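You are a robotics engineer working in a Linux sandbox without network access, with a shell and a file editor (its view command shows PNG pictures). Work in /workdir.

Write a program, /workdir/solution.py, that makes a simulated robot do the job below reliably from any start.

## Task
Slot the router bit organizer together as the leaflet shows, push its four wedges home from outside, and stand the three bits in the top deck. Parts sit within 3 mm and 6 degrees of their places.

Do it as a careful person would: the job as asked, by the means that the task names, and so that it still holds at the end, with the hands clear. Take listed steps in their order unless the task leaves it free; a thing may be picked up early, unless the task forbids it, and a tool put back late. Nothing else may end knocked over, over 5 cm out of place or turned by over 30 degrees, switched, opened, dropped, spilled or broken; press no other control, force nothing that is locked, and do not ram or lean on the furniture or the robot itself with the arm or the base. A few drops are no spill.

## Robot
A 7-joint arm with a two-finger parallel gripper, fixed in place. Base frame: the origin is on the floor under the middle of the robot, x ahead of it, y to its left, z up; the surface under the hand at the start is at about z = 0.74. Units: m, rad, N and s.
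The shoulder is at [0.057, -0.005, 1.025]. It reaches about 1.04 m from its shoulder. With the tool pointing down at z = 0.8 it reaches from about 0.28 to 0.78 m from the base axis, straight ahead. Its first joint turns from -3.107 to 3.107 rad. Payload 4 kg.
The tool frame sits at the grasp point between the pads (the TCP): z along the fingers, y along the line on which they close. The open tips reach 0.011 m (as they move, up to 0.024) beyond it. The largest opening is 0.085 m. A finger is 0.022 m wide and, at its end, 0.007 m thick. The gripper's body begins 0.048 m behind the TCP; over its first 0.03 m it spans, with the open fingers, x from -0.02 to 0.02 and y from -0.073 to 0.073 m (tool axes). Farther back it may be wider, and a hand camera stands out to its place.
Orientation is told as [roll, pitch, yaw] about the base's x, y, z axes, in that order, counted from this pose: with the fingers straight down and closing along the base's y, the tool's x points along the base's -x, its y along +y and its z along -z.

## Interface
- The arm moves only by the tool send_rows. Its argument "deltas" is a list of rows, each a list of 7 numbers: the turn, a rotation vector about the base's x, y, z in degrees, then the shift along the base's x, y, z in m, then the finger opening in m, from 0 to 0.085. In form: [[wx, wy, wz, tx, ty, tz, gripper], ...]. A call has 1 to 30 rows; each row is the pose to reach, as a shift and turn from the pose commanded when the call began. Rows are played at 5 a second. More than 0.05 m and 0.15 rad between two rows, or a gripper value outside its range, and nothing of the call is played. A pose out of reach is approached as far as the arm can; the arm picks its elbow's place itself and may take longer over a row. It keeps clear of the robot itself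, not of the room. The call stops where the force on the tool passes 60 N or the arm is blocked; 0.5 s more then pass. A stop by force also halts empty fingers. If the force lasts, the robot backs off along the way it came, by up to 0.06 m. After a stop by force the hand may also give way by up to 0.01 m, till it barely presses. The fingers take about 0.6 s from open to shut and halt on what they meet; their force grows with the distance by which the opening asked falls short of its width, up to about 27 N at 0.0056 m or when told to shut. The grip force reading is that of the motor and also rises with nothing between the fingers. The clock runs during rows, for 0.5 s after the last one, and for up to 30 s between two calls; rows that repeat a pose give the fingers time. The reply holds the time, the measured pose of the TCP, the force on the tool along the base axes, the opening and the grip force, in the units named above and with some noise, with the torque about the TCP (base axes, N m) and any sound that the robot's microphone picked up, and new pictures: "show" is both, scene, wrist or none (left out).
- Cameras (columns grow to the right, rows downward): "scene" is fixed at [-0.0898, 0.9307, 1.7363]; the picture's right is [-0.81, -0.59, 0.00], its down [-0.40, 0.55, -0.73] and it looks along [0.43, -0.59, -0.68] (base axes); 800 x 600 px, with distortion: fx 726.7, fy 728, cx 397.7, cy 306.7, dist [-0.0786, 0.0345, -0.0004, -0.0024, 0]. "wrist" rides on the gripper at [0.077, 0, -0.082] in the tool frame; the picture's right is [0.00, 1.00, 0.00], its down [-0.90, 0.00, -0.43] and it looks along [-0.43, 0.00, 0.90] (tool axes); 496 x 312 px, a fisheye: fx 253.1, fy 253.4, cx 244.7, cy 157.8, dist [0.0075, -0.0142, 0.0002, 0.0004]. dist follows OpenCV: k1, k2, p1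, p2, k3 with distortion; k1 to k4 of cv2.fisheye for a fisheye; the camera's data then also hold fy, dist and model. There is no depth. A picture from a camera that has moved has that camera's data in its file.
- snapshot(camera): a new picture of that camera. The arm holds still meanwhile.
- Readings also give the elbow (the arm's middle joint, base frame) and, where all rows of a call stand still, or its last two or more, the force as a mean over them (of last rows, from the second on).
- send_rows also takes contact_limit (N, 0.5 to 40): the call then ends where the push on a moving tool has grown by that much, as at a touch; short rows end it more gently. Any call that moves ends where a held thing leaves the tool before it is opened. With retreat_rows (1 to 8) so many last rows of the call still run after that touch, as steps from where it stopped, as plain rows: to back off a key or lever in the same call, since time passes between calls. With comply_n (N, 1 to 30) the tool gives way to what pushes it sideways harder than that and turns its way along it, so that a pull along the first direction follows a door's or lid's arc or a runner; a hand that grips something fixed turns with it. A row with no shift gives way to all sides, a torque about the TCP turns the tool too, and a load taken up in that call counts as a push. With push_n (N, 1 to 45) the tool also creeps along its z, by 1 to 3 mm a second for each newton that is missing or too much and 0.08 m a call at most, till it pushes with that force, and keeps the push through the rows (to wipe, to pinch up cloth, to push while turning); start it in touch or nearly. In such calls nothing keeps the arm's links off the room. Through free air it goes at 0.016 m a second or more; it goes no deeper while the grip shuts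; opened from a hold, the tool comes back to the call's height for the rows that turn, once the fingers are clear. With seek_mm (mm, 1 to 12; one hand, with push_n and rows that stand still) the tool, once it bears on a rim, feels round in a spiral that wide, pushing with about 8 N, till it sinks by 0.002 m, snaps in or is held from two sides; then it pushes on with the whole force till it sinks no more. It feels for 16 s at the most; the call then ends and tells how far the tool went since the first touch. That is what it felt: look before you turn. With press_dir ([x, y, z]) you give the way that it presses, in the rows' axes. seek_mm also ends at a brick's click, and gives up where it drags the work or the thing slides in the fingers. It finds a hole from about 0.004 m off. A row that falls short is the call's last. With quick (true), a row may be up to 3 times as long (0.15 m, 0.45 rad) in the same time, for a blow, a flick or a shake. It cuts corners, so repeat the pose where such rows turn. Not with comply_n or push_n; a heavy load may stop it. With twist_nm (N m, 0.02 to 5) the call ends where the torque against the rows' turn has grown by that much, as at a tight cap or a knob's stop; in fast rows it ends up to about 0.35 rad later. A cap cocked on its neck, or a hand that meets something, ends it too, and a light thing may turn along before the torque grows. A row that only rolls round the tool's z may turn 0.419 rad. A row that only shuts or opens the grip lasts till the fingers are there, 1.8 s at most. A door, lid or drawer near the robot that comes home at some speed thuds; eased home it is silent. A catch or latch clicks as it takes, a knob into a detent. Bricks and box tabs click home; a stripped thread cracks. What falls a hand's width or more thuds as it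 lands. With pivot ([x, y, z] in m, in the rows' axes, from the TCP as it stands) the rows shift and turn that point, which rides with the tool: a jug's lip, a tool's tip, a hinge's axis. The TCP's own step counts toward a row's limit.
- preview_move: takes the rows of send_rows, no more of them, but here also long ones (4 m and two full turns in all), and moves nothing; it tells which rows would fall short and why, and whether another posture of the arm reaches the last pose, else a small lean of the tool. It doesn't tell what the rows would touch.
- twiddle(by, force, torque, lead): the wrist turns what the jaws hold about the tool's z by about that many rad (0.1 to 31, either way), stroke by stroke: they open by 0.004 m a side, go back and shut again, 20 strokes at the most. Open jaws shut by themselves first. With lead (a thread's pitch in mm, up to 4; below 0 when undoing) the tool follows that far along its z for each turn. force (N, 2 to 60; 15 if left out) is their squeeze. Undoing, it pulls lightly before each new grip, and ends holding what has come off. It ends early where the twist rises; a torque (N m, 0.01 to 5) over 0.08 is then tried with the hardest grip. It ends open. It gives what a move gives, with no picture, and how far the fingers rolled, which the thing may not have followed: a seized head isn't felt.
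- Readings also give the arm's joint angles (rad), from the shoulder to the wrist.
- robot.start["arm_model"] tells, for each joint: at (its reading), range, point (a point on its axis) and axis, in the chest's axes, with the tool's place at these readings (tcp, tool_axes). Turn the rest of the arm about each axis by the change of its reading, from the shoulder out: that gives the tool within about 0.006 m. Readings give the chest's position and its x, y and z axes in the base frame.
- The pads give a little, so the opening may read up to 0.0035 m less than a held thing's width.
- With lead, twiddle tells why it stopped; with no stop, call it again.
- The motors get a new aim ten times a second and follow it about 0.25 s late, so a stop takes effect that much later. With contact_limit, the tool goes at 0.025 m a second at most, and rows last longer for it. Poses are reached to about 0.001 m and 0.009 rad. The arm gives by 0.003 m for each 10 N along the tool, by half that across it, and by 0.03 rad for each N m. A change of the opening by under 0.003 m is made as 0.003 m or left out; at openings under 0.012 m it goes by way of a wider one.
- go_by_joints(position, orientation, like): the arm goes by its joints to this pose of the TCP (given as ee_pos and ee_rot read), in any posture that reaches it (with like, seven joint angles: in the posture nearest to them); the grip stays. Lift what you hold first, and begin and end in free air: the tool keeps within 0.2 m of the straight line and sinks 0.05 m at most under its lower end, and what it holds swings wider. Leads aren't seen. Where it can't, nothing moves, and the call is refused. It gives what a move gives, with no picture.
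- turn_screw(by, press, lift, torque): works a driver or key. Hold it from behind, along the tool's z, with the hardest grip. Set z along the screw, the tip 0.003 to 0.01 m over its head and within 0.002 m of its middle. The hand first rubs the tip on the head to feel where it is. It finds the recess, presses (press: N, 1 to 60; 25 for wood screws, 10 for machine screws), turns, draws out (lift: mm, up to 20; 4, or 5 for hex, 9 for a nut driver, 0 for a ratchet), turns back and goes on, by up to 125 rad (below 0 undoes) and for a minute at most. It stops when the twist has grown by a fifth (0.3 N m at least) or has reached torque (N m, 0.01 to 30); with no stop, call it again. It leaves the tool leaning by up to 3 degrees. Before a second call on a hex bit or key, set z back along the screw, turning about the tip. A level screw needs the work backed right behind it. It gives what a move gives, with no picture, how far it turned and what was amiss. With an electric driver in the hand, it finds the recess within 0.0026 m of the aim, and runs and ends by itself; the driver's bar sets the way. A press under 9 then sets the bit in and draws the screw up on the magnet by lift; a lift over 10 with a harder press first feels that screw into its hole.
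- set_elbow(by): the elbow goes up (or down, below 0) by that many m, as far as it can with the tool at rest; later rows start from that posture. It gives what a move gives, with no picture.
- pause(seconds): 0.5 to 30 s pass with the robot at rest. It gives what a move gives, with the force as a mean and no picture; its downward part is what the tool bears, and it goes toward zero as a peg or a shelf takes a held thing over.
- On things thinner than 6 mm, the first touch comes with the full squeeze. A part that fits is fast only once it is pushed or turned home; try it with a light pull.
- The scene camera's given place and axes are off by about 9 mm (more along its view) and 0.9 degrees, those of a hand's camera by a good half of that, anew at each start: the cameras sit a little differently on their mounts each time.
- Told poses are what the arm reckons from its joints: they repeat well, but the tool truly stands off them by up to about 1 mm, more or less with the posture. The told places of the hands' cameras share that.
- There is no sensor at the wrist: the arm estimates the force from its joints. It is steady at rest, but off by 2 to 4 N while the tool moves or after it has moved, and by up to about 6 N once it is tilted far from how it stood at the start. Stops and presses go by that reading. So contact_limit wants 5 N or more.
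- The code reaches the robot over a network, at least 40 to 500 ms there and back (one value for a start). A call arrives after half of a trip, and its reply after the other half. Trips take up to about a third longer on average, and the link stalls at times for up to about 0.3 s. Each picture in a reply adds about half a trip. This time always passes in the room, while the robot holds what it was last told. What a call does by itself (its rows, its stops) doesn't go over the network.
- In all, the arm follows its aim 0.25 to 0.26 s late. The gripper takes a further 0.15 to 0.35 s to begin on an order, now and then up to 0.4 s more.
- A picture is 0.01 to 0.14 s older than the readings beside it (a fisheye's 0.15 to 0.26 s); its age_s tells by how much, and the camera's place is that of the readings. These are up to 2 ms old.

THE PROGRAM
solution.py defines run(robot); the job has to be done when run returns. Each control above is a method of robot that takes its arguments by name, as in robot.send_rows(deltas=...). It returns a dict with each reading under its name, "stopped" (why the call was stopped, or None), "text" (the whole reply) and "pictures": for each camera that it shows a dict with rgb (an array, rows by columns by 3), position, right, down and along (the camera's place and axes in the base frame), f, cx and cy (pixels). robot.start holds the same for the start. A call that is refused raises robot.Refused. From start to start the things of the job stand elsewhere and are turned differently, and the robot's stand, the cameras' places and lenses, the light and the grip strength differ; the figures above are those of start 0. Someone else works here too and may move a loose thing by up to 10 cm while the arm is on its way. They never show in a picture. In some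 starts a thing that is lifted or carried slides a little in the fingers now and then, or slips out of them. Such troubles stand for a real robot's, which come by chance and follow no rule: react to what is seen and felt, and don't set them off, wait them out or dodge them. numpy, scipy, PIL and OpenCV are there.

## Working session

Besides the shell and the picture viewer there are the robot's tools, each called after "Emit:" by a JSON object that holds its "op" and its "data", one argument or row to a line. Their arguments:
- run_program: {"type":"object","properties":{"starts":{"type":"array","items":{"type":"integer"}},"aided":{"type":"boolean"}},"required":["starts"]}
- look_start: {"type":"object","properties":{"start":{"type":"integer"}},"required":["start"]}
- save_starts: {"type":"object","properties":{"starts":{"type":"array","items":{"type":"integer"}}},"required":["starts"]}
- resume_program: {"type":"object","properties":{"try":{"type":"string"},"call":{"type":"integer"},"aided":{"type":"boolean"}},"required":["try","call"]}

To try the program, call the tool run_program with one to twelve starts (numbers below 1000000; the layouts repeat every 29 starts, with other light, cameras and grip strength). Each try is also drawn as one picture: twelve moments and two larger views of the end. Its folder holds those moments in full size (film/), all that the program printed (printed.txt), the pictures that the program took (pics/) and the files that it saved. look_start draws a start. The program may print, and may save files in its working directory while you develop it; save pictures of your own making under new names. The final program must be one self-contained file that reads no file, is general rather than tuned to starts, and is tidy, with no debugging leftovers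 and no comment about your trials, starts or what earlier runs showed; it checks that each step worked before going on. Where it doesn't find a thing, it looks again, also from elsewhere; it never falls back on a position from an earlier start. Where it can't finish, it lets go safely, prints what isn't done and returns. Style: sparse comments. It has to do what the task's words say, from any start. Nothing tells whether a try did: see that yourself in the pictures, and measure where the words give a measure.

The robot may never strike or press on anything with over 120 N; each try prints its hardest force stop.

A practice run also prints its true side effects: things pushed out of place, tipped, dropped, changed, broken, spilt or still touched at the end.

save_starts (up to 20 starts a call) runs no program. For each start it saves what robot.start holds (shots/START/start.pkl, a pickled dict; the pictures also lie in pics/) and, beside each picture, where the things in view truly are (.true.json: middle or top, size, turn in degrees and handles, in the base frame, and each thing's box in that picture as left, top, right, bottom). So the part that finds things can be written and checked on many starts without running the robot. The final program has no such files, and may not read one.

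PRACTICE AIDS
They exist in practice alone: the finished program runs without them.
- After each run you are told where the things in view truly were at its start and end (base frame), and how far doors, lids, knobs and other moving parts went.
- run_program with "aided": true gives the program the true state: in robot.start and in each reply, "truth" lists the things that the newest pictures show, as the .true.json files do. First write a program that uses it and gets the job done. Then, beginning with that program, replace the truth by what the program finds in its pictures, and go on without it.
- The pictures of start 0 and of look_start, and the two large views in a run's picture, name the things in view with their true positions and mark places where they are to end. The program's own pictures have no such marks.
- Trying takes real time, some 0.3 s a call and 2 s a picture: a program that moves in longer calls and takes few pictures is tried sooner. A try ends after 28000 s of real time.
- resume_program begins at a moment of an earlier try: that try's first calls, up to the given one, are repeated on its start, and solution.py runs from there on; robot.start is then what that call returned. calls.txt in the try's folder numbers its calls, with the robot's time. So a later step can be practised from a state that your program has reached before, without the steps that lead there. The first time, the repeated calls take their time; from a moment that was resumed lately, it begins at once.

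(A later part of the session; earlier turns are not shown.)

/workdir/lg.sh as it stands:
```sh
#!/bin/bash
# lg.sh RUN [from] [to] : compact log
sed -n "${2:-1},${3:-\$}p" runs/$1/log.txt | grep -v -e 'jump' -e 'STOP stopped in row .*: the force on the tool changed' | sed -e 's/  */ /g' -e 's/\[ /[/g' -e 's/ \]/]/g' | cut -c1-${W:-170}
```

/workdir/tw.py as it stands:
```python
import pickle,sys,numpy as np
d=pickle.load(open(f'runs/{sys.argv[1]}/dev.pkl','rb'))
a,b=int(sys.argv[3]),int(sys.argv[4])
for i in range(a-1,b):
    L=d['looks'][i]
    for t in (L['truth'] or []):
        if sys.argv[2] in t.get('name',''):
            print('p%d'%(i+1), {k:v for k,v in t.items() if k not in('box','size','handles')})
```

Emit:
{"op": "run_program", "data": {
  "starts": [11,12,15,17,25,18,19,21,22,23],
  "aided": true
}}

```text
start 11: the program ran to its end; ended at 808 s after 383 calls; force stops 0; side effects: none; picture: runs/015_start11/film.png
truly, at the start (base frame, m): organizer floor middle [0.499, 0.072, 0.748], turned 113.0 degrees; stepped cheek middle [0.492, 0.345, 0.798], turned -90.0 degrees; stepped cheek middle [0.492, 0.405, 0.798], turned -90.0 degrees; notched rail middle [0.456, 0.499, 0.758], turned 168.0 degrees; drilled deck middle [0.348, -0.32, 0.746], turned 100.0 degrees; locking wedge middle [0.568, -0.112, 0.75], turned -131.0 degrees; locking wedge middle [0.567, -0.401, 0.75], turned 1.0 degrees; drilled deck middle [0.441, -0.187, 0.746], turned -98.0 degrees; locking wedge middle [0.335, 0.088, 0.75], turned -84.0 degrees; locking wedge middle [0.797, -0.178, 0.75], turned -14.0 degrees; red router bit middle [0.512, -0.361, 0.762], turned 10.0 degrees; yellow router bit middle [0.512, -0.228, 0.765], turned 116.0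 degrees; blue router bit middle [0.522, -0.119, 0.766], turned -128.0 degrees
truly, at the end (base frame, m): organizer floor middle [0.499, 0.072, 0.748], turned 113.0 degrees; stepped cheek middle [0.526, 0.002, 0.798], turned -67.0 degrees; stepped cheek middle [0.467, 0.14, 0.798], turned -67.0 degrees; notched rail middle [0.451, 0.052, 0.772], turned 113.0 degrees; drilled deck middle [0.528, 0.084, 0.83], turned 113.0 degrees; locking wedge middle [0.498, 0.155, 0.846], turned 113.0 degrees; locking wedge middle [0.443, 0.133, 0.812], turned 113.0 degrees; drilled deck middle [0.474, 0.061, 0.796], turned -67.0 degrees; locking wedge middle [0.504, -0.01, 0.812], turned -67.0 degrees; locking wedge middle [0.558, 0.013, 0.846], turned -67.0 degrees; red router bit middle [0.513, 0.123, 0.83], turned 64.0 degrees; yellow router bit middle [0.529, 0.084, 0.833], turned 154.0 degrees; blue router bit middle [0.545, 0.046, 0.834], turned -104.0 degrees; leaflet middle [0.8, 0.128, 0.873], turned -92.0 degrees
The organizer is built and the bits stand in it.

start 12: the program ran to its end; ended at 704 s after 379 calls; force stops 0; side effects: none; picture: runs/015_start12/film.png
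truly, at the start (base frame, m): organizer floor middle [0.535, 0.133, 0.748], turned -8.0 degrees; stepped cheek middle [0.491, 0.295, 0.798], turned -90.0 degrees; stepped cheek middle [0.491, 0.355, 0.798], turned -90.0 degrees; notched rail middle [0.417, 0.521, 0.758], turned 168.0 degrees; drilled deck middle [0.539, -0.424, 0.746], turned 104.0 degrees; locking wedge middle [0.339, -0.157, 0.75], turned -66.0 degrees; locking wedge middle [0.474, -0.043, 0.752], turned -171.0 degrees; drilled deck middle [0.411, -0.323, 0.746], turned -95.0 degrees; locking wedge middle [0.47, -0.137, 0.75], turned 78.0 degrees; locking wedge middle [0.506, -0.252, 0.75], turned -33.0 degrees; red router bit middle [0.515, -0.145, 0.762], turned -109.0 degrees; yellow router bit middle [0.571, -0.211, 0.765], turned -148.0 degrees; blue router bit middle [0.64, -0.114, 0.766], turned 161.0 degrees
truly, at the end (base frame, m): organizer floor middle [0.535, 0.132, 0.748], turned -8.0 degrees; stepped cheek middle [0.46, 0.14, 0.798], turned -8.0 degrees; stepped cheek middle [0.609, 0.119, 0.798], turned -8.0 degrees; notched rail middle [0.527, 0.081, 0.772], turned 172.0 degrees; drilled deck middle [0.531, 0.105, 0.796], turned 172.0 degrees; locking wedge middle [0.461, 0.174, 0.846], turned 171.0 degrees; locking wedge middle [0.453, 0.116, 0.812], turned 172.0 degrees; drilled deck middle [0.539, 0.164, 0.83], turned -8.0 degrees; locking wedge middle [0.616, 0.153, 0.846], turned -8.0 degrees; locking wedge middle [0.608, 0.094, 0.812], turned -8.0 degrees; red router bit middle [0.497, 0.169, 0.83], turned -73.0 degrees; yellow router bit middle [0.54, 0.164, 0.833], turned -111.0 degrees; blue router bit middle [0.581, 0.158, 0.834], turned -177.0 degrees; leaflet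 middle [0.817, 0.098, 0.873], turned -87.0 degrees
The organizer is built and the bits stand in it.

start 15: the program ran to its end; ended at 191 s after 89 calls; force stops 0; side effects: none; picture: runs/015_start15/film.png
truly, at the start (base frame, m): organizer floor middle [0.365, 0.411, 0.748], turned 164.0 degrees; stepped cheek middle [0.21, 0.485, 0.798], turned -45.0 degrees; stepped cheek middle [0.167, 0.528, 0.798], turned -45.0 degrees; notched rail middle [0.064, 0.691, 0.758], turned -136.0 degrees; drilled deck middle [0.483, 0.016, 0.746], turned -51.0 degrees; locking wedge middle [0.79, 0.064, 0.75], turned 179.0 degrees; locking wedge middle [0.571, 0.318, 0.75], turned -5.0 degrees; drilled deck middle [0.622, 0.114, 0.746], turned -62.0 degrees; locking wedge middle [0.249, 0.246, 0.75], turned 76.0 degrees; locking wedge middle [0.313, 0.222, 0.751], turned 20.0 degrees; red router bit middle [0.768, 0.24, 0.762], turned -71.0 degrees; yellow router bit middle [0.483, 0.237, 0.767], turned 180.0 degrees; blue router bit middle [0.546, 0.159, 0.751], turned 127.0 degrees; leaflet middle [0.625, 0.535, 0.873], turned -37.0 degrees
truly, at the end (base frame, m): organizer floor middle [0.364, 0.41, 0.748], turned 164.0 degrees; stepped cheek middle [0.291, 0.427, 0.799], turned -16.0 degrees; stepped cheek middle [0.435, 0.386, 0.799], turned -16.0 degrees; notched rail middle [0.079, 0.654, 0.746], turned -125.0 degrees; drilled deck middle [0.483, 0.016, 0.746], turned -51.0 degrees; locking wedge middle [0.79, 0.064, 0.75], turned 179.0 degrees; locking wedge middle [0.571, 0.318, 0.75], turned -5.0 degrees; drilled deck middle [0.622, 0.114, 0.746], turned -62.0 degrees; locking wedge middle [0.249, 0.246, 0.75], turned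 76.0 degrees; locking wedge middle [0.313, 0.222, 0.751], turned 20.0 degrees; red router bit middle [0.768, 0.24, 0.762], turned -71.0 degrees; yellow router bit middle [0.483, 0.237, 0.767], turned 180.0 degrees; blue router bit middle [0.546, 0.159, 0.751], turned 127.0 degrees
Stopped: the rail lies where it cannot be gripped.
Not done: rail, lower deck, top deck, lower wedge of the left cheek, lower wedge of the right cheek, top wedge of the left cheek, top wedge of the right cheek, red bit, yellow bit, blue bit

start 17: the program ran to its end; ended at 1018 s after 538 calls; force stops 0; side effects: none; picture: runs/015_start17/film.png
truly, at the start (base frame, m): organizer floor middle [0.343, 0.507, 0.748], turned -47.0 degrees; stepped cheek middle [0.21, 0.627, 0.798], turned -45.0 degrees; stepped cheek middle [0.167, 0.669, 0.798], turned -45.0 degrees; notched rail middle [0.002, 0.722, 0.758], turned -72.0 degrees; drilled deck middle [0.535, 0.105, 0.746], turned -50.0 degrees; locking wedge middle [0.431, 0.576, 0.75], turned -37.0 degrees; locking wedge middle [0.42, 0.36, 0.752], turned 104.0 degrees; drilled deck middle [0.551, 0.208, 0.746], turned -43.0 degrees; locking wedge middle [0.566, 0.292, 0.75], turned 6.0 degrees; locking wedge middle [0.767, 0.421, 0.75], turned 134.0 degrees; red router bit middle [0.761, 0.176, 0.762], turned 27.0 degrees; yellow router bit middle [0.808, 0.364, 0.765], turned 38.0 degrees; blue router bit middle [0.677, 0.277, 0.766], turned 65.0 degrees
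truly, at the end (base frame, m): organizer floor middle [0.343, 0.506, 0.748], turned -47.0 degrees; stepped cheek middle [0.29, 0.559, 0.798], turned -47.0 degrees; stepped cheek middle [0.392, 0.449, 0.798], turned -47.0 degrees; notched rail middle [0.304, 0.471, 0.772], turned -47.0 degrees; drilled deck middle [0.366, 0.527, 0.83], turned -47.0 degrees; locking wedge middle [0.419, 0.471, 0.846], turned -47.0 degrees; locking wedge middle [0.27, 0.544, 0.812], turned 133.0 degrees; drilled deck middle [0.323, 0.487, 0.796], turned -47.0 degrees; locking wedge middle [0.375, 0.43, 0.812], turned -47.0 degrees; locking wedge middle [0.314, 0.584, 0.846], turned 133.0 degrees; red router bit middle [0.338, 0.558, 0.83], turned 85.0 degrees; yellow router bit middle [0.804, 0.396, 0.75], turned 4.0 degrees; blue router bit middle [0.394, 0.496, 0.834], turned 131.0 degrees
Stopped: the yellow bit lies where it cannot be gripped.
Not done: yellow bit

start 25: the program ran to its end; ended at 701 s after 401 calls; force stops 0; side effects: none; picture: runs/015_start25/film.png
truly, at the start (base frame, m): organizer floor middle [0.285, 0.467, 0.748], turned 48.0 degrees; stepped cheek middle [0.139, 0.627, 0.798], turned -45.0 degrees; stepped cheek middle [0.097, 0.669, 0.798], turned -45.0 degrees; notched rail middle [-0.004, 0.705, 0.758], turned -165.0 degrees; drilled deck middle [0.471, 0.081, 0.746], turned -67.0 degrees; locking wedge middle [0.454, 0.477, 0.751], turned -156.0 degrees; locking wedge middle [0.412, 0.349, 0.752], turned -161.0 degrees; drilled deck middle [0.511, 0.206, 0.746], turned -48.0 degrees; locking wedge middle [0.276, 0.257, 0.75], turned -160.0 degrees; locking wedge middle [0.511, 0.444, 0.75], turned -124.0 degrees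; red router bit middle [0.637, 0.431, 0.762], turned 159.0 degrees; yellow router bit middle [0.686, 0.238, 0.765], turned -172.0 degrees; blue router bit middle [0.507, 0.291, 0.766], turned 125.0 degrees
truly, at the end (base frame, m): organizer floor middle [0.285, 0.466, 0.748], turned 48.0 degrees; stepped cheek middle [0.238, 0.408, 0.798], turned 48.0 degrees; stepped cheek middle [0.338, 0.52, 0.798], turned 48.0 degrees; notched rail middle [0.324, 0.431, 0.772], turned 48.0 degrees; drilled deck middle [0.262, 0.487, 0.83], turned 48.0 degrees; locking wedge middle [0.358, 0.505, 0.812], turned 49.0 degrees; locking wedge middle [0.255, 0.39, 0.812], turned -132.0 degrees; drilled deck middle [0.306, 0.447, 0.796], turned 48.0 degrees; locking wedge middle [0.314, 0.544, 0.846], turned 48.0 degrees; locking wedge middle [0.211, 0.429, 0.846], turned -132.0 degrees; red router bit middle [0.235, 0.455, 0.83], turned -112.0 degrees; yellow router bit middle [0.263, 0.486, 0.833], turned -124.0 degrees; blue router bit middle [0.29, 0.519, 0.834], turned 158.0 degrees; leaflet middle [0.586, 0.633, 0.873], turned -44.0 degrees
The organizer is built and the bits stand in it.

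start 18: the program ran to its end; ended at 629 s after 365 calls; force stops 0; side effects: none; picture: runs/015_start18/film.png
truly, at the start (base frame, m): organizer floor middle [0.404, 0.045, 0.748], turned -89.0 degrees; stepped cheek middle [0.441, 0.195, 0.798], turned -90.0 degrees; stepped cheek middle [0.441, 0.255, 0.798], turned -90.0 degrees; notched rail middle [0.477, 0.307, 0.758], turned -175.0 degrees; drilled deck middle [0.361, -0.388, 0.746], turned 20.0 degrees; locking wedge middle [0.542, -0.172, 0.752], turned 130.0 degrees; locking wedge middle [0.476, -0.288, 0.75], turned -128.0 degrees; drilled deck middle [0.518, -0.483, 0.746], turned 90.0 degrees; locking wedge middle [0.345, -0.284, 0.75], turned 172.0 degrees; locking wedge middle [0.484, -0.137, 0.752], turned 6.0 degrees; red router bit middle [0.63, -0.436, 0.762], turned 26.0 degrees; yellow router bit middle [0.366, -0.15, 0.767], turned 16.0 degrees; blue router bit middle [0.688, -0.369, 0.766], turned -162.0 degrees; leaflet middle [0.731, -0.054, 0.873], turned -90.0 degrees
truly, at the end (base frame, m): organizer floor middle [0.403, 0.045, 0.748], turned -89.0 degrees; stepped cheek middle [0.399, 0.12, 0.798], turned -89.0 degrees; stepped cheek middle [0.401, -0.03, 0.798], turned -89.0 degrees; notched rail middle [0.351, 0.044, 0.772], turned -89.0 degrees; drilled deck middle [0.376, 0.044, 0.796], turned 91.0 degrees; locking wedge middle [0.374, 0.122, 0.812], turned 91.0 degrees; locking wedge middle [0.376, -0.033, 0.812], turned -89.0 degrees; drilled deck middle [0.435, 0.046, 0.83], turned 91.0 degrees; locking wedge middle [0.436, -0.032, 0.846], turned -89.0 degrees; locking wedge middle [0.434, 0.123, 0.846], turned 91.0 degrees; red router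 bit middle [0.435, 0.088, 0.83], turned 72.0 degrees; yellow router bit middle [0.435, 0.045, 0.833], turned 48.0 degrees; blue router bit middle [0.436, 0.003, 0.834], turned -71.0 degrees; leaflet middle [0.731, -0.054, 0.873], turned -90.0 degrees
The organizer is built and the bits stand in it.

start 19: the program ran to its end; ended at 558 s after 301 calls; force stops 0; side effects: none; picture: runs/015_start19/film.png
truly, at the start (base frame, m): organizer floor middle [0.286, 0.402, 0.748], turned -129.0 degrees; stepped cheek middle [0.174, 0.591, 0.798], turned -45.0 degrees; stepped cheek middle [0.132, 0.634, 0.798], turned -45.0 degrees; notched rail middle [0.084, 0.752, 0.758], turned -114.0 degrees; drilled deck middle [0.431, 0.137, 0.746], turned -52.0 degrees; locking wedge middle [0.501, 0.316, 0.751], turned 133.0 degrees; locking wedge middle [0.537, 0.153, 0.75], turned -91.0 degrees; drilled deck middle [0.689, 0.159, 0.746], turned 31.0 degrees; locking wedge middle [0.552, 0.239, 0.75], turned -43.0 degrees; locking wedge middle [0.493, 0.378, 0.752], turned -32.0 degrees; red router bit middle [0.415, 0.538, 0.762], turned 119.0 degrees; yellow router bit middle [0.489, 0.24, 0.765], turned -18.0 degrees; blue router bit middle [0.585, 0.052, 0.766], turned -145.0 degrees; leaflet middle [0.618, 0.609, 0.873], turned -38.0 degrees
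truly, at the end (base frame, m): organizer floor middle [0.287, 0.401, 0.748], turned -130.0 degrees; stepped cheek middle [0.241, 0.341, 0.798], turned 50.0 degrees; stepped cheek middle [0.337, 0.457, 0.799], turned 50.0 degrees; notched rail middle [0.327, 0.367, 0.772], turned 50.0 degrees; drilled deck middle [0.262, 0.421, 0.83], turned 50.0 degrees; locking wedge middle [0.259, 0.323, 0.812], turned -130.0 degrees; locking wedge middle [0.212, 0.36, 0.846], turned -130.0 degrees; drilled deck middle [0.308, 0.383, 0.796], turned 50.0 degrees; locking wedge middle [0.358, 0.444, 0.812], turned 50.0 degrees; locking wedge middle [0.51, 0.32, 0.747], turned 114.0 degrees; red router bit middle [0.415, 0.538, 0.762], turned 119.0 degrees; yellow router bit middle [0.489, 0.24, 0.765], turned -18.0 degrees; blue router bit middle [0.585, 0.052, 0.766], turned -145.0 degrees; leaflet middle [0.618, 0.609, 0.873], turned -38.0 degrees
Stopped: the wedge lies where it cannot be gripped.
Not done: top wedge of the right cheek, red bit, yellow bit, blue bit

start 21: the program ran to its end; ended at 648 s after 339 calls; force stops 0; side effects: none; picture: runs/015_start21/film.png
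truly, at the start (base frame, m): organizer floor middle [0.229, 0.466, 0.748], turned -126.0 degrees; stepped cheek middle [0.174, 0.591, 0.798], turned -45.0 degrees; stepped cheek middle [0.132, 0.634, 0.798], turned -45.0 degrees; notched rail middle [0.073, 0.66, 0.758], turned 46.0 degrees; drilled deck middle [0.427, 0.169, 0.746], turned 135.0 degrees; locking wedge middle [0.695, 0.166, 0.75], turned 28.0 degrees; locking wedge middle [0.336, 0.374, 0.752], turned 173.0 degrees; drilled deck middle [0.433, 0.26, 0.748], turned -43.0 degrees; locking wedge middle [0.483, 0.348, 0.752], turned 127.0 degrees; locking wedge middle [0.344, 0.15, 0.75], turned 117.0 degrees; red router bit middle [0.777, 0.264, 0.762], turned 130.0 degrees; yellow router bit middle [0.415, 0.469, 0.767], turned -120.0 degrees; blue router bit middle [0.467, 0.4, 0.768], turned 141.0 degrees
truly, at the end (base frame, m): organizer floor middle [0.232, 0.465, 0.748], turned -126.0 degrees; stepped cheek middle [0.191, 0.403, 0.798], turned 54.0 degrees; stepped cheek middle [0.28, 0.524, 0.798], turned 54.0 degrees; notched rail middle [0.275, 0.434, 0.772], turned 54.0 degrees; drilled deck middle [0.208, 0.484, 0.83], turned -126.0 degrees; locking wedge middle [0.302, 0.511, 0.812], turned 54.0 degrees; locking wedge middle [0.209, 0.386, 0.812], turned -126.0 degrees; drilled deck middle [0.256, 0.448, 0.796], turned 54.0 degrees; locking wedge middle [0.162, 0.421, 0.846], turned -126.0 degrees; locking wedge middle [0.254, 0.546, 0.846], turned 53.0 degrees; red router bit middle [0.183, 0.45, 0.83], turned 153.0 degrees; yellow router bit middle [0.208, 0.483, 0.833], turned -96.0 degrees; blue router bit middle [0.233, 0.517, 0.834], turned 164.0 degrees; leaflet middle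 [0.571, 0.637, 0.873], turned -49.0 degrees
The organizer is built and the bits stand in it.

start 22: the program ran to its end; ended at 621 s after 326 calls; force stops 0; side effects: none; picture: runs/015_start22/film.png
truly, at the start (base frame, m): organizer floor middle [0.293, 0.43, 0.748], turned 134.0 degrees; stepped cheek middle [0.174, 0.591, 0.798], turned -45.0 degrees; stepped cheek middle [0.132, 0.634, 0.798], turned -45.0 degrees; notched rail middle [0.357, 0.621, 0.758], turned 136.0 degrees; drilled deck middle [0.492, 0.087, 0.746], turned -36.0 degrees; locking wedge middle [0.493, 0.231, 0.75], turned -91.0 degrees; locking wedge middle [0.507, 0.37, 0.752], turned -177.0 degrees; drilled deck middle [0.634, 0.136, 0.746], turned -57.0 degrees; locking wedge middle [0.44, 0.485, 0.751], turned -82.0 degrees; locking wedge middle [0.755, 0.165, 0.75], turned 125.0 degrees; red router bit middle [0.803, 0.197, 0.762], turned 52.0 degrees; yellow router bit middle [0.7, 0.398, 0.765], turned 81.0 degrees; blue router bit middle [0.534, 0.281, 0.766], turned 110.0 degrees
truly, at the end (base frame, m): organizer floor middle [0.292, 0.43, 0.748], turned 134.0 degrees; stepped cheek middle [0.238, 0.481, 0.798], turned -45.0 degrees; stepped cheek middle [0.342, 0.374, 0.798], turned -45.0 degrees; notched rail middle [0.255, 0.393, 0.772], turned 134.0 degrees; drilled deck middle [0.315, 0.452, 0.83], turned -46.0 degrees; locking wedge middle [0.327, 0.355, 0.812], turned -46.0 degrees; locking wedge middle [0.218, 0.466, 0.812], turned 135.0 degrees; drilled deck middle [0.273, 0.411, 0.796], turned -46.0 degrees; locking wedge middle [0.369, 0.397, 0.846], turned -45.0 degrees; locking wedge middle [0.261, 0.507, 0.846], turned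 135.0 degrees; red router bit middle [0.285, 0.483, 0.83], turned 127.0 degrees; yellow router bit middle [0.314, 0.453, 0.833], turned 112.0 degrees; blue router bit middle [0.345, 0.422, 0.834], turned 139.0 degrees; leaflet middle [0.548, 0.632, 0.873], turned -48.0 degrees
The organizer is built and the bits stand in it.

start 23: the program ran to its end; ended at 881 s after 408 calls; force stops 0; side effects: none; picture: runs/015_start23/film.png
truly, at the start (base frame, m): organizer floor middle [0.176, 0.386, 0.748], turned -55.0 degrees; stepped cheek middle [0.139, 0.556, 0.798], turned -45.0 degrees; stepped cheek middle [0.097, 0.599, 0.798], turned -45.0 degrees; notched rail middle [0.11, 0.733, 0.758], turned -107.0 degrees; drilled deck middle [0.456, 0.078, 0.746], turned 117.0 degrees; locking wedge middle [0.435, 0.275, 0.752], turned 118.0 degrees; locking wedge middle [0.365, 0.398, 0.752], turned -43.0 degrees; drilled deck middle [0.616, 0.124, 0.746], turned 124.0 degrees; locking wedge middle [0.4, 0.329, 0.752], turned -25.0 degrees; locking wedge middle [0.429, 0.413, 0.752], turned 149.0 degrees; red router bit middle [0.54, 0.256, 0.762], turned -167.0 degrees; yellow router bit middle [0.669, 0.45, 0.765], turned 58.0 degrees; blue router bit middle [0.333, 0.233, 0.768], turned 148.0 degrees; leaflet middle [0.453, 0.631, 0.873], turned -47.0 degrees
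truly, at the end (base frame, m): organizer floor middle [0.176, 0.388, 0.748], turned -56.0 degrees; stepped cheek middle [0.215, 0.324, 0.798], turned -56.0 degrees; stepped cheek middle [0.132, 0.449, 0.798], turned -57.0 degrees; notched rail middle [0.133, 0.359, 0.772], turned 123.0 degrees; drilled deck middle [0.203, 0.406, 0.83], turned 124.0 degrees; locking wedge middle [0.11, 0.438, 0.812], turned 123.0 degrees; locking wedge middle [0.196, 0.308, 0.812], turned -57.0 degrees; drilled deck middle [0.153, 0.373, 0.796], turned 123.0 degrees; locking wedge middle [0.246, 0.341, 0.846], turned -57.0 degrees; locking wedge middle [0.16, 0.47, 0.846], turned 123.0 degrees; red router bit middle [0.18, 0.44, 0.83], turned -118.0 degrees; yellow router bit middle [0.695, 0.445, 0.75], turned 80.0 degrees; blue router bit middle [0.227, 0.371, 0.834], turned 166.0 degrees; leaflet middle [0.453, 0.631, 0.873], turned -47.0 degrees
Stopped: the yellow bit lies where it cannot be gripped.
Not done: yellow bit
```

```bash
cd /workdir; cat ev.py | head -30; python ev.py 015 2>&1 | cut -c1-900
```

```text
import sys,re,glob
# one line per run: compact event list
for d in sorted(glob.glob(f'runs/{sys.argv[1]}_start*'),key=lambda s:int(s.split('start')[1])):
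    if len(sys.argv)>2 and d.split('start')[1] not in sys.argv[2:]: continue
    o=[]
    for l in open(d+'/log.txt'):
        w=l.split()
        if len(w)<4 or not w[0].isdigit(): continue
        p=w[2]
        if w[3]=='take': o.append('|'+w[4][:2]+('>aside' if 'aside' in l else '')+p)
        elif w[3]=='push': o.append('%.0f'%float(w[5]))
        elif w[3]=='pinch': o.append('P%.1f'%float(w[5]))
        elif w[3]=='hunt': o.append('hunt'+w[5])
        elif w[3] in('SLID','SLIPPED','REFUSED','TRAVEL','SAG','PARK','LOST','AUDIT'): o.append(w[3]+p)
        elif w[3] in('confirm','track') and w[4]=='False': o.append('no-'+w[3]+p)
        elif w[3]=='refind': o.append('refind'+p)
        elif w[3]=='took' and w[4]=='False': o.append('x')
        elif w[3]=='TEXT': o.append('T:'+' '.join(w[4:9]))
        elif w[3]=='END': o.append('END %ss real %s cpu %s'%(w[0],w[5],w[7]))
    print(d.split('start')[1]+':',' '.join(o))
11: |chp9 SLIPPEDp13 hunt0.67 refindp16 |ch>asidep16 |chp21 SLIDp26 1 |chp30 SLIDp35 0 |rap39 1 |dep48 0 |dep57 0 |wep66 12 P29.7 |wep74 12 P29.7 |wep82 13 P29.7 |wep90 12 P29.7 |yep98 2 |blp107 1 |rep116 3 3 2 AUDITp125 END 808s real 796 cpu 56
12: |chp9 1 |chp18 PARKp25 TRAVELp25 |chp26 no-confirmp27 hunt0.57 refindp30 x |chp30 1 |rap39 -0 |dep48 1 |dep57 1 |wep66 12 P29.6 |wep74 12 P29.6 |wep82 12 P29.6 |wep90 12 P29.6 |rep98 1 |yep107 1 |blp116 1 AUDITp125 END 703s real 740 cpu 56
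15: |chp9 1 |chp18 SLIDp23 1 |rap27 SLIPPEDp31 hunt0.3 refindp34 END 191s real 263 cpu 41
17: |chp9 2 |chp18 T:heard: thud SLIPPEDp22 hunt0.24 hunt0.69 refindp31 |ch>asidep31 |chp36 2 |rap45 1 |dep54 SLIDp59 -0 |dep63 1 |wep72 14 P29.7 |wep80 12 P29.7 |we>asidep88 |wep93 12 P29.7 |we>asidep101 |wep106 12 P29.7 |blp114 T:heard: thud SLIPPEDp118 refindp121 |bl>asidep121 |bl>asidep126 |blp131 T:heard: thud SLIPPEDp135 refindp138 |bl>asidep138 |bl>asidep143 |blp148 1 |rep157 2 |ye>asidep166 no-confirmp167 refindp170 x |yep170 SLIPPEDp174 refindp177 END 1017s real 995 cpu 98
18: |chp9 12 1 |chp18 1 |rap27 -1 SLIDp34 |dep36 -0 |dep45 no-confirmp47 hunt0.24 refindp50 x |dep50 0 |wep59 12 P29.6 |wep67 13 P29.6 |wep75 12 P29.6 |wep83 12 P29.6 |yep91 1 |yep100 1 |rep109 2 |blp118 1 AUDITp127 END 629s real 690 cpu 58
19: |chp9 SLIPPEDp13 hunt0.59 refindp16 |chp16 12 2 |chp25 1 |rap34 -0 SLIDp41 |dep43 -0 |dep52 0 |wep61 12 P29.6 |wep69 13 P29.6 |wep77 12 P29.6 |wep85 PARKp101 SLIPPEDp101 refindp104 END 558s real 643 cpu 54
21: |chp9 12 12 1 |chp18 2 |rap27 1 SLIDp34 |dep36 -0 |dep45 -0 |wep54 12 P29.6 |wep62 12 P29.6 |wep70 12 P29.6 |wep78 13 P29.6 |blp86 0 |yep95 2 |rep104 -0 AUDITp113 END 648s real 736 cpu 60
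22: |chp9 2 |chp18 1 |rap27 0 SLIDp34 |dep36 0 |dep45 -0 |wep54 12 P29.6 |wep62 12 P29.6 |wep70 12 P29.6 |wep78 12 P29.6 |blp86 1 |yep95 1 |rep104 1 AUDITp113 END 621s real 706 cpu 58
23: |chp9 SLIDp14 -0 |chp18 0 |rap27 SLIDp32 12 12 11 10 SLIDp34 16 16 16 16 12 11 10 10 PARKp41 |rap42 17 17 16 16 -2 |dep54 1 |dep63 -0 |wep72 12 P29.5 |wep80 12 P29.5 |wep88 12 P29.5 |wep96 12 P29.5 |rep104 1 |blp113 1 |yep122 SLIPPEDp126 refindp129 END 881s real 941 cpu 66
25: |chp9 1 |chp18 SLIDp23 2 |rap26 SLIDp31 -2 SLIDp33 |dep35 0 |dep44 1 |wep53 12 P29.6 |wep61 12 P29.6 |wep69 12 P29.6 |wep77 11 P29.6 |blp85 0 0 0 |yep102 2 |re>asidep111 |re>asidep116 no-confirmp117 refindp120 x |re>asidep120 |rep125 1 AUDITp134 END 701s real 748 cpu 67
```

```bash
cd /workdir && cat > sg.sh <<'EOF'
#!/bin/bash
# sg.sh RUN from to [grep -v patterns]
./lg.sh $1 | awk -v a=$2 -v b=$3 '{p=substr($3,2)+0} p>=a && p<=b' | grep -v -e FILL -e ' trk ' $4 | sed 's/ F \[.*//' | cut -d' ' -f3- | cut -c1-${C:-140}
EOF
chmod +x sg.sh; echo 12; ./sg.sh 015_start12 21 26 "-e conf"; echo 19; ./sg.sh 015_start19 88 104 "-e conf" | head -24; echo 23; ./sg.sh 015_start23 122 129 "-e conf"; echo 17; ./sg.sh 015_start17 170 177 "-e conf"
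```

```text
12
p22 gripped d [0.1 -0.11 -0.53 0.01 0.04 0.13] s 0.72
p22 took True opening 12.0
p23 inhand d [0.06 0. 32.82 0. 0.04 0.] s [0.22 0.27]
p24 inhand d [0.02 0. 33.05 0. 0.01 0.] s [0.21 0.32]
p25 inhand d [0.01 0. 33.17 0. 0.02 0.] s [0.15 0.35]
p25 PARK
p25 TRAVEL FAILED [0.5 0.36 0.86]
p26 inhand d [-0.06 0. 33.64 0. -0.25 0.] s [0.39 0.42]
p26 take cheek [491. 356. 840.] cost 0.1 lean 0 open 30/24 seat [0. 8. 70.5] -> right cheek
19
p89 gripped d [0.9 -0.06 -0.54 -0.07 0.02 -0.42] s 0.37
p89 took True opening 11.6
p90 track True [0.58 2.1 0.14 -0.09 -0.25 0.16] [0.04 0.09 0.07 -0.08 0.01 -0.25]
p90 miss astray 19.34 short 37.38
p91 track True [-0.2 0.22 -0.15 -0.04 -0.07 -0.1] [-0.06 0.12 -0. 0. 0. -0.18]
p91 miss astray 4.3 short 31.89
p92 track True [-0.13 0.07 -0.05 0.06 0.06 -0.04] [-0.12 -0.14 -0.03 0.05 0.06 -0.17]
p92 miss astray 4.45 short 31.85
p93 track True [0.02 -0.08 0.05 -0.03 0.04 0.06] [-0.06 -0.11 -0.01 0.04 0.01 -0.18]
p93 miss astray 4.6 short 31.52
p94 track True [0.1 -0.34 0.06 -0.07 -0.02 0.1] [0.02 0.03 -0.06 -0.03 0.05 -0.31]
p94 miss astray 4.61 short 31.1
p95 track True [0.02 -0.15 -0. 0.01 -0.01 0.05] [-0.01 0.16 -0.02 -0.04 0.04 -0.27]
p95 miss astray 4.56 short 31.04
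p96 track True [0.07 0.05 0.02 -0.03 0.02 -0.05] [-0. 0.14 -0.01 -0.04 0.03 -0.25]
p96 miss astray 4.58 short 30.93
p97 track True [0.06 0.15 -0.06 -0.04 -0.05 -0.08] [0.01 0.17 -0.02 -0.03 0. -0.15]
p97 miss astray 4.48 short 30.93
p98 track True [-0.1 0.07 -0.01 -0.01 0.06 0.04] [-0.08 0.16 -0.01 -0.02 -0. -0.1]
p98 miss astray 4.08 short 31.11
p99 track True [-0.02 0.01 0.02 -0.01 -0.01 0.04] [-0.07 0.14 -0.01 -0.03 -0.02 -0.2]
p99 miss astray 4.05 short 30.92
p100 track True [-0.03 -0.02 -0.03 0.02 -0.01 0.04] [-0.08 0.14 -0. -0.04 0.01 -0.19]
p100 miss astray 4.02 short 30.96
23
p122 track True [0.02 -0.41 -0.14 -0.08 0.07 0.03] [-0.22 -0.1 0.09 -0.01 -0.09 0.19]
p122 adopt blue bit astray 1.3 short 0.25
p122 take yellow bit [669. 449. 766.] cost 1.9 lean 17 open 37/31 seat [-1.5 -5.7 56.9] -> yellow bit
p126 gripped d [-0.25 -0.07 0.71 -0.12 -0.09 0.03] s 0.68
p126 STOP stopped in row 5: the held thing left the tool; the commanded pose is now the measured one
p126 SLIPPED
p129 track True [-0.28 0.12 0. 0.15 -0.03 0.04]
p129 refind yellow bit True [695. 445. 749.] [0. 1. -0.01]
p129 END real 941 cpu 66
17
p170 track True [-0.37 1.64 -0.41 0.33 -0.1 0.]
p170 refind yellow bit True [809. 363. 766.] [0.01 0.02 1.]
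p170 took False opening 84.9
p170 take yellow bit [809. 363. 766.] cost 4.3 lean 24 open 37/31 seat [-8. -4.6 57.2] -> yellow bit
p174 gripped d [-0.49 0.87 0.61 -0.13 -0.08 0.] s 0.72
p174 STOP stopped in row 5: the held thing left the tool; the commanded pose is now the measured one
p174 SLIPPED
p177 track True [0.02 0.38 0.04 0.08 0.08 -0.09]
p177 refind yellow bit True [803. 395. 749.] [-0. 1. -0.02]
p177 END real 995 cpu 98
```

```bash
cd /workdir && for r in runs/01[2-5]_*; do awk -v r=${r:5} '/ take /{t=$5" "$6; for(i=1;i<=NF;i++) if($i=="lean") l=$(i+1); took=0} /took True/{took=1} /left the tool/{row=$8} /SLIPPED/{printf "%s %s lean %s %s row %s; ", r, t, l, took?"carry":"lift", row; row=""}' $r/log.txt; done | sed 's/_start/:/g; s/\[[0-9. ]*//g'; echo; grep -A3 'p91.*miss' runs/015_start19/log.txt | cut -c1-150; python tw.py 015_start19 wedge 89 92 | grep -v '0.812' | cut -c1-130; python tw.py 015_start12 cheek 22 27 | grep -v '0.798\], .yaw.: -8' | cut -c1-130; python rv.py 015_start19 "[88,89,90]" 3 1.05
```

```text
012:10 cheek lean 7 carry row 6:; 012:5 cheek lean 0 carry row 12:; 013:11 cheek lean 0 carry row 6:; 013:12 cheek lean 1 lift row 5:; 013:25 red bit lean 47 carry row 6:; 014:11 cheek lean 0 carry row 5:; 014:12 blue bit lean 1 carry row 11:; 014:14 wedge lean 1 carry row 15:; 014:14 wedge lean 3 carry row 4:; 014:14 red bit lean 16 carry row 4:; 014:15 blue bit lean 1 lift row 5:; 014:17 wedge lean 0 carry row 8:; 014:17 yellow bit lean 24 carry row 15:; 014:17 yellow bit lean 47 carry row ; 014:5 yellow bit lean 1 carry row 4:; 015:11 cheek lean 0 carry row 8:; 015:15 rail lean 1 carry row 5:; 015:17 cheek lean 7 carry row 6:; 015:17 blue bit lean 0 carry row 5:; 015:17 blue bit lean 0 carry row 10:; 015:17 yellow bit lean 24 lift row 5:; 015:19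 cheek lean 0 lift row 5:; 015:19 wedge lean 0 carry row 17:; 015:23 yellow bit lean 17 lift row 5:; 
510 c265 p91    miss astray 4.3 short 31.89 F [3.7 0.7 5. ]
511 c267 p92    trk s [0.73 0.73 2.  ] F [3.3 0.9 5.1]
511 c267 p92   track True [-0.13  0.07 -0.05  0.06  0.06 -0.04] [-0.12 -0.14 -0.03  0.05  0.06 -0.17]
511 c267 p92    miss astray 4.45 short 31.85 F [3.3 0.9 5.1]
p89 {'name': 'locking wedge', 'centre': [0.214, 0.361, 0.846], 'yaw': -130.0, 'tilt': 0, 'foot_top_z': [0.836, 0.856]}
p89 {'name': 'locking wedge', 'centre': [0.493, 0.377, 0.752], 'yaw': -32.0, 'tilt': 0, 'foot_top_z': [0.742, 0.762]}
p90 {'name': 'locking wedge', 'centre': [0.214, 0.361, 0.846], 'yaw': -130.0, 'tilt': 0, 'foot_top_z': [0.836, 0.856]}
p90 {'name': 'locking wedge', 'centre': [0.337, 0.507, 0.863], 'yaw': 49.0, 'tilt': 7, 'foot_top_z': [0.85, 0.875]}
p91 {'name': 'locking wedge', 'centre': [0.213, 0.361, 0.846], 'yaw': -130.0, 'tilt': 0, 'foot_top_z': [0.836, 0.856]}
p91 {'name': 'locking wedge', 'centre': [0.331, 0.504, 0.848], 'yaw': 49.0, 'tilt': 7, 'foot_top_z': [0.836, 0.861]}
p92 {'name': 'locking wedge', 'centre': [0.213, 0.361, 0.846], 'yaw': -130.0, 'tilt': 0, 'foot_top_z': [0.836, 0.856]}
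p92 {'name': 'locking wedge', 'centre': [0.331, 0.504, 0.848], 'yaw': 49.0, 'tilt': 7, 'foot_top_z': [0.836, 0.861]}
p22 {'name': 'stepped cheek', 'centre': [0.46, 0.139, 0.799], 'yaw': -8.0, 'tilt': 0, 'foot_top_z': [0.743, 0.854]}
p22 {'name': 'stepped cheek', 'centre': [0.491, 0.356, 0.799], 'yaw': -90.0, 'tilt': 0, 'foot_top_z': [0.743, 0.854]}
p23 {'name': 'stepped cheek', 'centre': [0.46, 0.139, 0.799], 'yaw': -8.0, 'tilt': 0, 'foot_top_z': [0.743, 0.854]}
p23 {'name': 'stepped cheek', 'centre': [0.609, 0.118, 0.799], 'yaw': -8.0, 'tilt': 0, 'foot_top_z': [0.743, 0.854]}
p24 {'name': 'stepped cheek', 'centre': [0.46, 0.139, 0.799], 'yaw': -8.0, 'tilt': 0, 'foot_top_z': [0.743, 0.854]}
p24 {'name': 'stepped cheek', 'centre': [0.608, 0.118, 0.809], 'yaw': -8.0, 'tilt': 0, 'foot_top_z': [0.753, 0.865]}
p25 {'name': 'stepped cheek', 'centre': [0.46, 0.139, 0.799], 'yaw': -8.0, 'tilt': 0, 'foot_top_z': [0.743, 0.854]}
p25 {'name': 'stepped cheek', 'centre': [0.609, 0.118, 0.82], 'yaw': -8.0, 'tilt': 0, 'foot_top_z': [0.764, 0.876]}
p26 {'name': 'stepped cheek', 'centre': [0.46, 0.139, 0.799], 'yaw': -8.0, 'tilt': 0, 'foot_top_z': [0.743, 0.854]}
p26 {'name': 'stepped cheek', 'centre': [0.489, 0.356, 0.913], 'yaw': -90.0, 'tilt': 0, 'foot_top_z': [0.857, 0.969]}
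p27 {'name': 'stepped cheek', 'centre': [0.46, 0.139, 0.799], 'yaw': -8.0, 'tilt': 0, 'foot_top_z': [0.743, 0.854]}
p27 {'name': 'stepped cheek', 'centre': [0.49, 0.355, 0.798], 'yaw': -90.0, 'tilt': 0, 'foot_top_z': [0.743, 0.854]}
```

View /workdir/v/a.jpg

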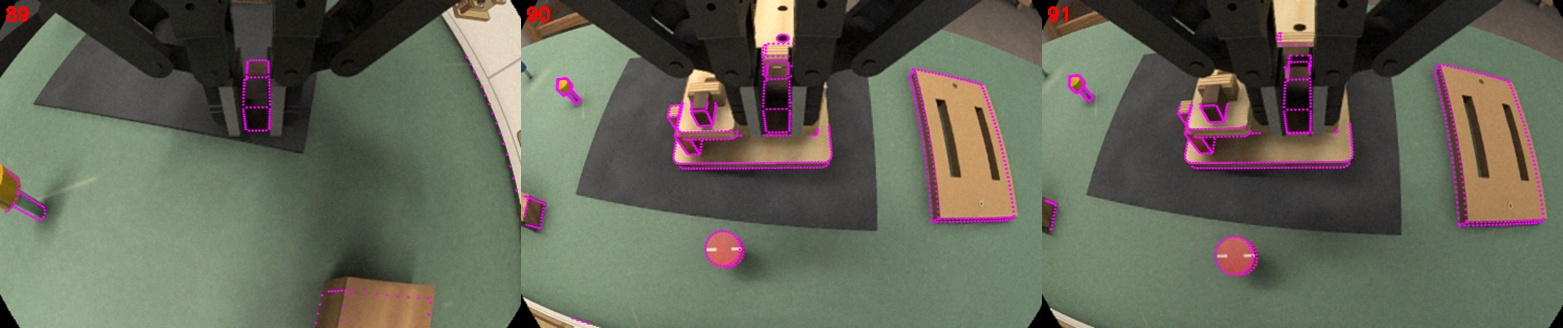

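```bash
cd /workdir && ./sg.sh 015_start15 31 34 | tail -5; ./sg.sh 015_start19 102 104 | tail -3;  python rv.py 015_start15 "[31,32,33]" 3 1.05; cp v/a.jpg v/b.jpg; python rv.py 015_start19 "[101,102,103]" 3 1.05; python -c "
import cv2,numpy as np
cv2.imwrite('v/a.jpg',np.vstack([cv2.imread('v/b.jpg'),cv2.imread('v/a.jpg')]))"
```

```text
p31 SLIPPED
p34 track True [0.4 -3.33 0.02 0.11 -0.13 0.16]
p34 hunt s 0.3
p34 refind rail True [79. 653. 746.] [0. 1. 0.04]
p34 END real 263 cpu 41
p104 track True [1.49 0.05 -0.34 0.07 0.3 -0.13]
p104 refind wedge True [509. 321. 749.] [0. 0.02 -1.]
p104 END real 643 cpu 54
```

View /workdir/v/a.jpg

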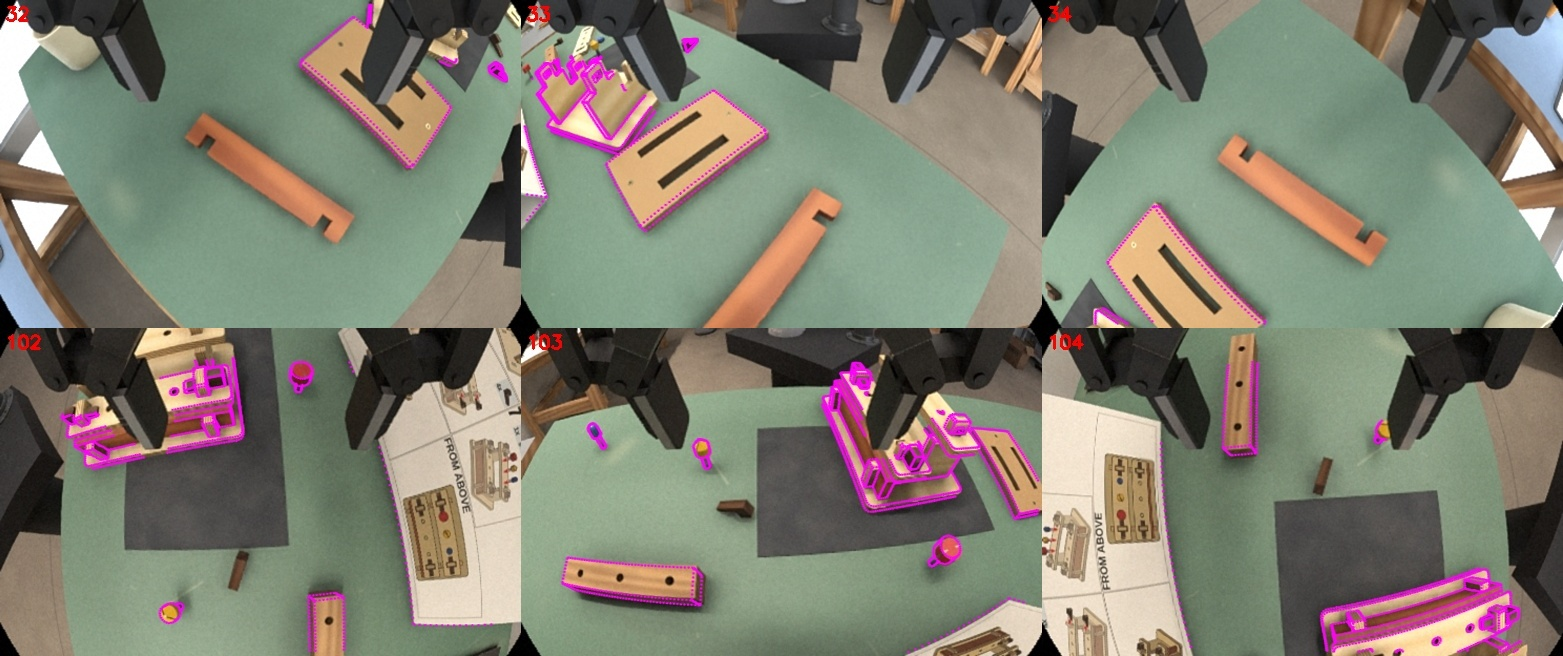

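```bash
cd /workdir && C=125 ./sg.sh 015_start23 31 52 "-e conf -e took" | awk '!/push/ || ++n%2==1' | head -40; python tw.py 015_start23 rail 32 40 | cut -c30-130 | uniq; python tw.py 015_start23 cheek 33 33| cut -c30-130;  C=110 ./sg.sh 015_start25 90 96 "-e conf -e took -e track" | head -14
```

```text
p31 gripped d [-0.07 -0.16 1.18 -0.08 0.38 -0.11] s 0.68
p32 inhand d [-0.35 0. 1.45 0. 0.57 0.] s [0.61 0.68]
p32 SLID
p32 track True [0.02 0.51 0.37 0.06 -0.02 -0.05] [0.12 0.02 0.09 0.01 0.07 0.06] [-0.26 0.57 0.02 -0.02 -0.01 0.28]
p32 miss astray 1.35 short 65.76
p33 inhand d [-0.55 0. -0.59 0. 0.64 0.] s [0.75 0.75]
p33 track True [-0.01 -0.15 0.38 -0.23 0.03 0.03] [0.15 0.15 0.02 0.02 0.05 0.11] [-0.03 -0.27 0.01 -0.04 0.01 0.23]
p33 miss astray 1.54 short 38.56
p33 push short 12.09 off [1.17 -0.61 12.09] rot [0.27 -0.32 -0.16]
p33 push short 11.49 off [0.31 -0.24 11.49] rot [-0.36 -0.32 -0.19]
p34 inhand d [-1.89 0. -0.72 0. 6.22 0.] s [0.3 0.72]
p34 SLID
p34 track True [-1.08 0.27 0.39 1.21 0.55 -0.42] [0.08 0.18 0.05 0.06 0.28 -0.01] [-0.13 -0.2 0.01 0. -0.01 -0.03]
p34 miss astray 10.42 short 8.98
p35 inhand d [-0.44 0. -0.46 0. -0.1 0.] s [0.78 0.81]
p35 track True [0.21 0.37 -0.34 -1.29 -0.37 0.04] [0.14 0.2 -0.01 0.03 0.23 0.05] [-0.09 0.01 0.07 0.06 -0. 0.01]
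p35 miss astray 1.64 short 38.87
p36 inhand d [-0.51 0. -0.43 0. -0.1 0.] s [0.83 0.83]
p36 track True [-0.45 0.13 0.1 -0.14 -0.29 -0.2] [0.22 0.2 -0.02 0.08 0.1 0.11] [-0.08 -0.02 0.07 0.05 0. 0.11]
p36 miss astray 2.54 short 39.74
p36 push short 16.26 off [-0.68 1.24 16.26] rot [0.03 -0.22 0.34]
p36 push short 16.25 off [-1.22 0.92 16.25] rot [-0.09 -0.05 0.37]
p37 inhand d [-0.52 0. -1.01 0. 0.06 0.] s [0.8 0.8]
p37 track True [-0.38 0.01 0.36 0.75 0.05 -0.07] [-0.01 0.1 0.26 0.08 0.15 -0.14] [-0.24 -0.51 -0.24 0.09 -0.02 -0.14]
p37 miss astray 3.55 short 16.26
p38 inhand d [-0.61 0. -0.78 0. 0.17 0.] s [0.75 0.79]
p38 track True [-0.2 -0.19 -0.47 -0.78 0.01 -0.03] [0.05 0.1 -0.02 0.08 0.11 -0.06] [0.1 0.11 0.13 0.1 0. -0.09]
p38 miss astray 1.46 short 39.12
p38 push short 11.56 off [0.68 -1.03 11.56] rot [0.44 -0.28 -0.44]
p38 push short 10.2 off [0.53 -0.6 10.2] rot [0.39 -0.39 -0.48]
p39 inhand d [-1.86 0. -0.83 0. 8.51 0.] s [0.35 0.45]
p40 inhand d [0.92 -0. -0. 0. -6.4 0.] s [0.28 0.34]
p41 inhand d [-2.08 0. -1.28 0. 8.63 0.] s [0.33 0.4]
p41 PARK
p42 inhand d [-0.18 -0. 0.1 0. 0.45 0.] s [0.38 0.38]
p42 take rail [110. 731. 758.] cost 1.5 lean 8 open 30/24 seat [29.6 0. 34.4] -> rail
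p46 gripped d [0.03 -0.22 0.94 0.13 0.31 -0.14] s 0.78
p47 inhand d [-0.23 0. 0.53 0. -0.07 0.] s [0.55 0.56]
p47 track True [-1.04 0.41 0. 0.36 0.1 -0.13] [0.24 0.13 -0. 0.01 -0. -0.01] [-0.34 -0.27 0.06 0.06 -0.01 0.29]
p47 miss astray 1.91 short 67.6
'centre': [0.133, 0.355, 0.837], 'yaw': 125.0, 'tilt': 2, 'foot_top_z': [0.816, 0.858]}
'centre': [0.134, 0.356, 0.811], 'yaw': 125.0, 'tilt': 1, 'foot_top_z': [0.791, 0.831]}
'centre': [0.133, 0.354, 0.781], 'yaw': 124.0, 'tilt': 6, 'foot_top_z': [0.753, 0.809]}
'centre': [0.133, 0.357, 0.811], 'yaw': 124.0, 'tilt': 1, 'foot_top_z': [0.792, 0.831]}
'centre': [0.135, 0.358, 0.813], 'yaw': 124.0, 'tilt': 1, 'foot_top_z': [0.794, 0.831]}
'centre': [0.134, 0.359, 0.789], 'yaw': 124.0, 'tilt': 0, 'foot_top_z': [0.771, 0.807]}
'centre': [0.133, 0.358, 0.812], 'yaw': 123.0, 'tilt': 1, 'foot_top_z': [0.794, 0.831]}
'centre': [0.134, 0.357, 0.782], 'yaw': 123.0, 'tilt': 6, 'foot_top_z': [0.753, 0.81]}
'centre': [0.134, 0.358, 0.793], 'yaw': 124.0, 'tilt': 6, 'foot_top_z': [0.765, 0.822]}
 'centre': [0.217, 0.322, 0.798], 'yaw': -55.0, 'tilt': 0, 'foot_top_z': [0.743, 0.854]}
 'centre': [0.131, 0.444, 0.798], 'yaw': -55.0, 'tilt': 0, 'foot_top_z': [0.743, 0.854]}
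p90 inhand d [-0.11 0. 0.05 0. -0.13 0.] s [0.77 0.77]
p90 miss astray 0.41 short 60.16
p91 inhand d [-0.04 -0. 0.13 0. -0.1 0.] s [0.62 0.62]
p91 miss astray 0.37 short 32.32
p91 push short 0.22 off [0.79 -0.05 0.22] rot [-0.06 -0.19 -0.18]
p92 inhand d [-0.15 0. 0.06 0. -0.08 0.] s [0.42 0.42]
p93 inhand d [-0.09 0. -0.04 0. -0.01 0.] s [0.39 0.39]
p94 inhand d [-0.15 -0. -0.02 0. -0.07 0.] s [0.52 0.52]
p94 miss astray 0.31 short 21.37
p95 inhand d [-0.22 -0. -0.15 0. -0.06 0.] s [0.59 0.59]
p95 miss astray 0.11 short 31.9
p95 push short 0.1 off [0.67 -0.1 0.1] rot [0. -0.2 0.33]
p96 inhand d [-0.09 0. 0.16 0. -0.07 0.] s [0.41 0.41]
```

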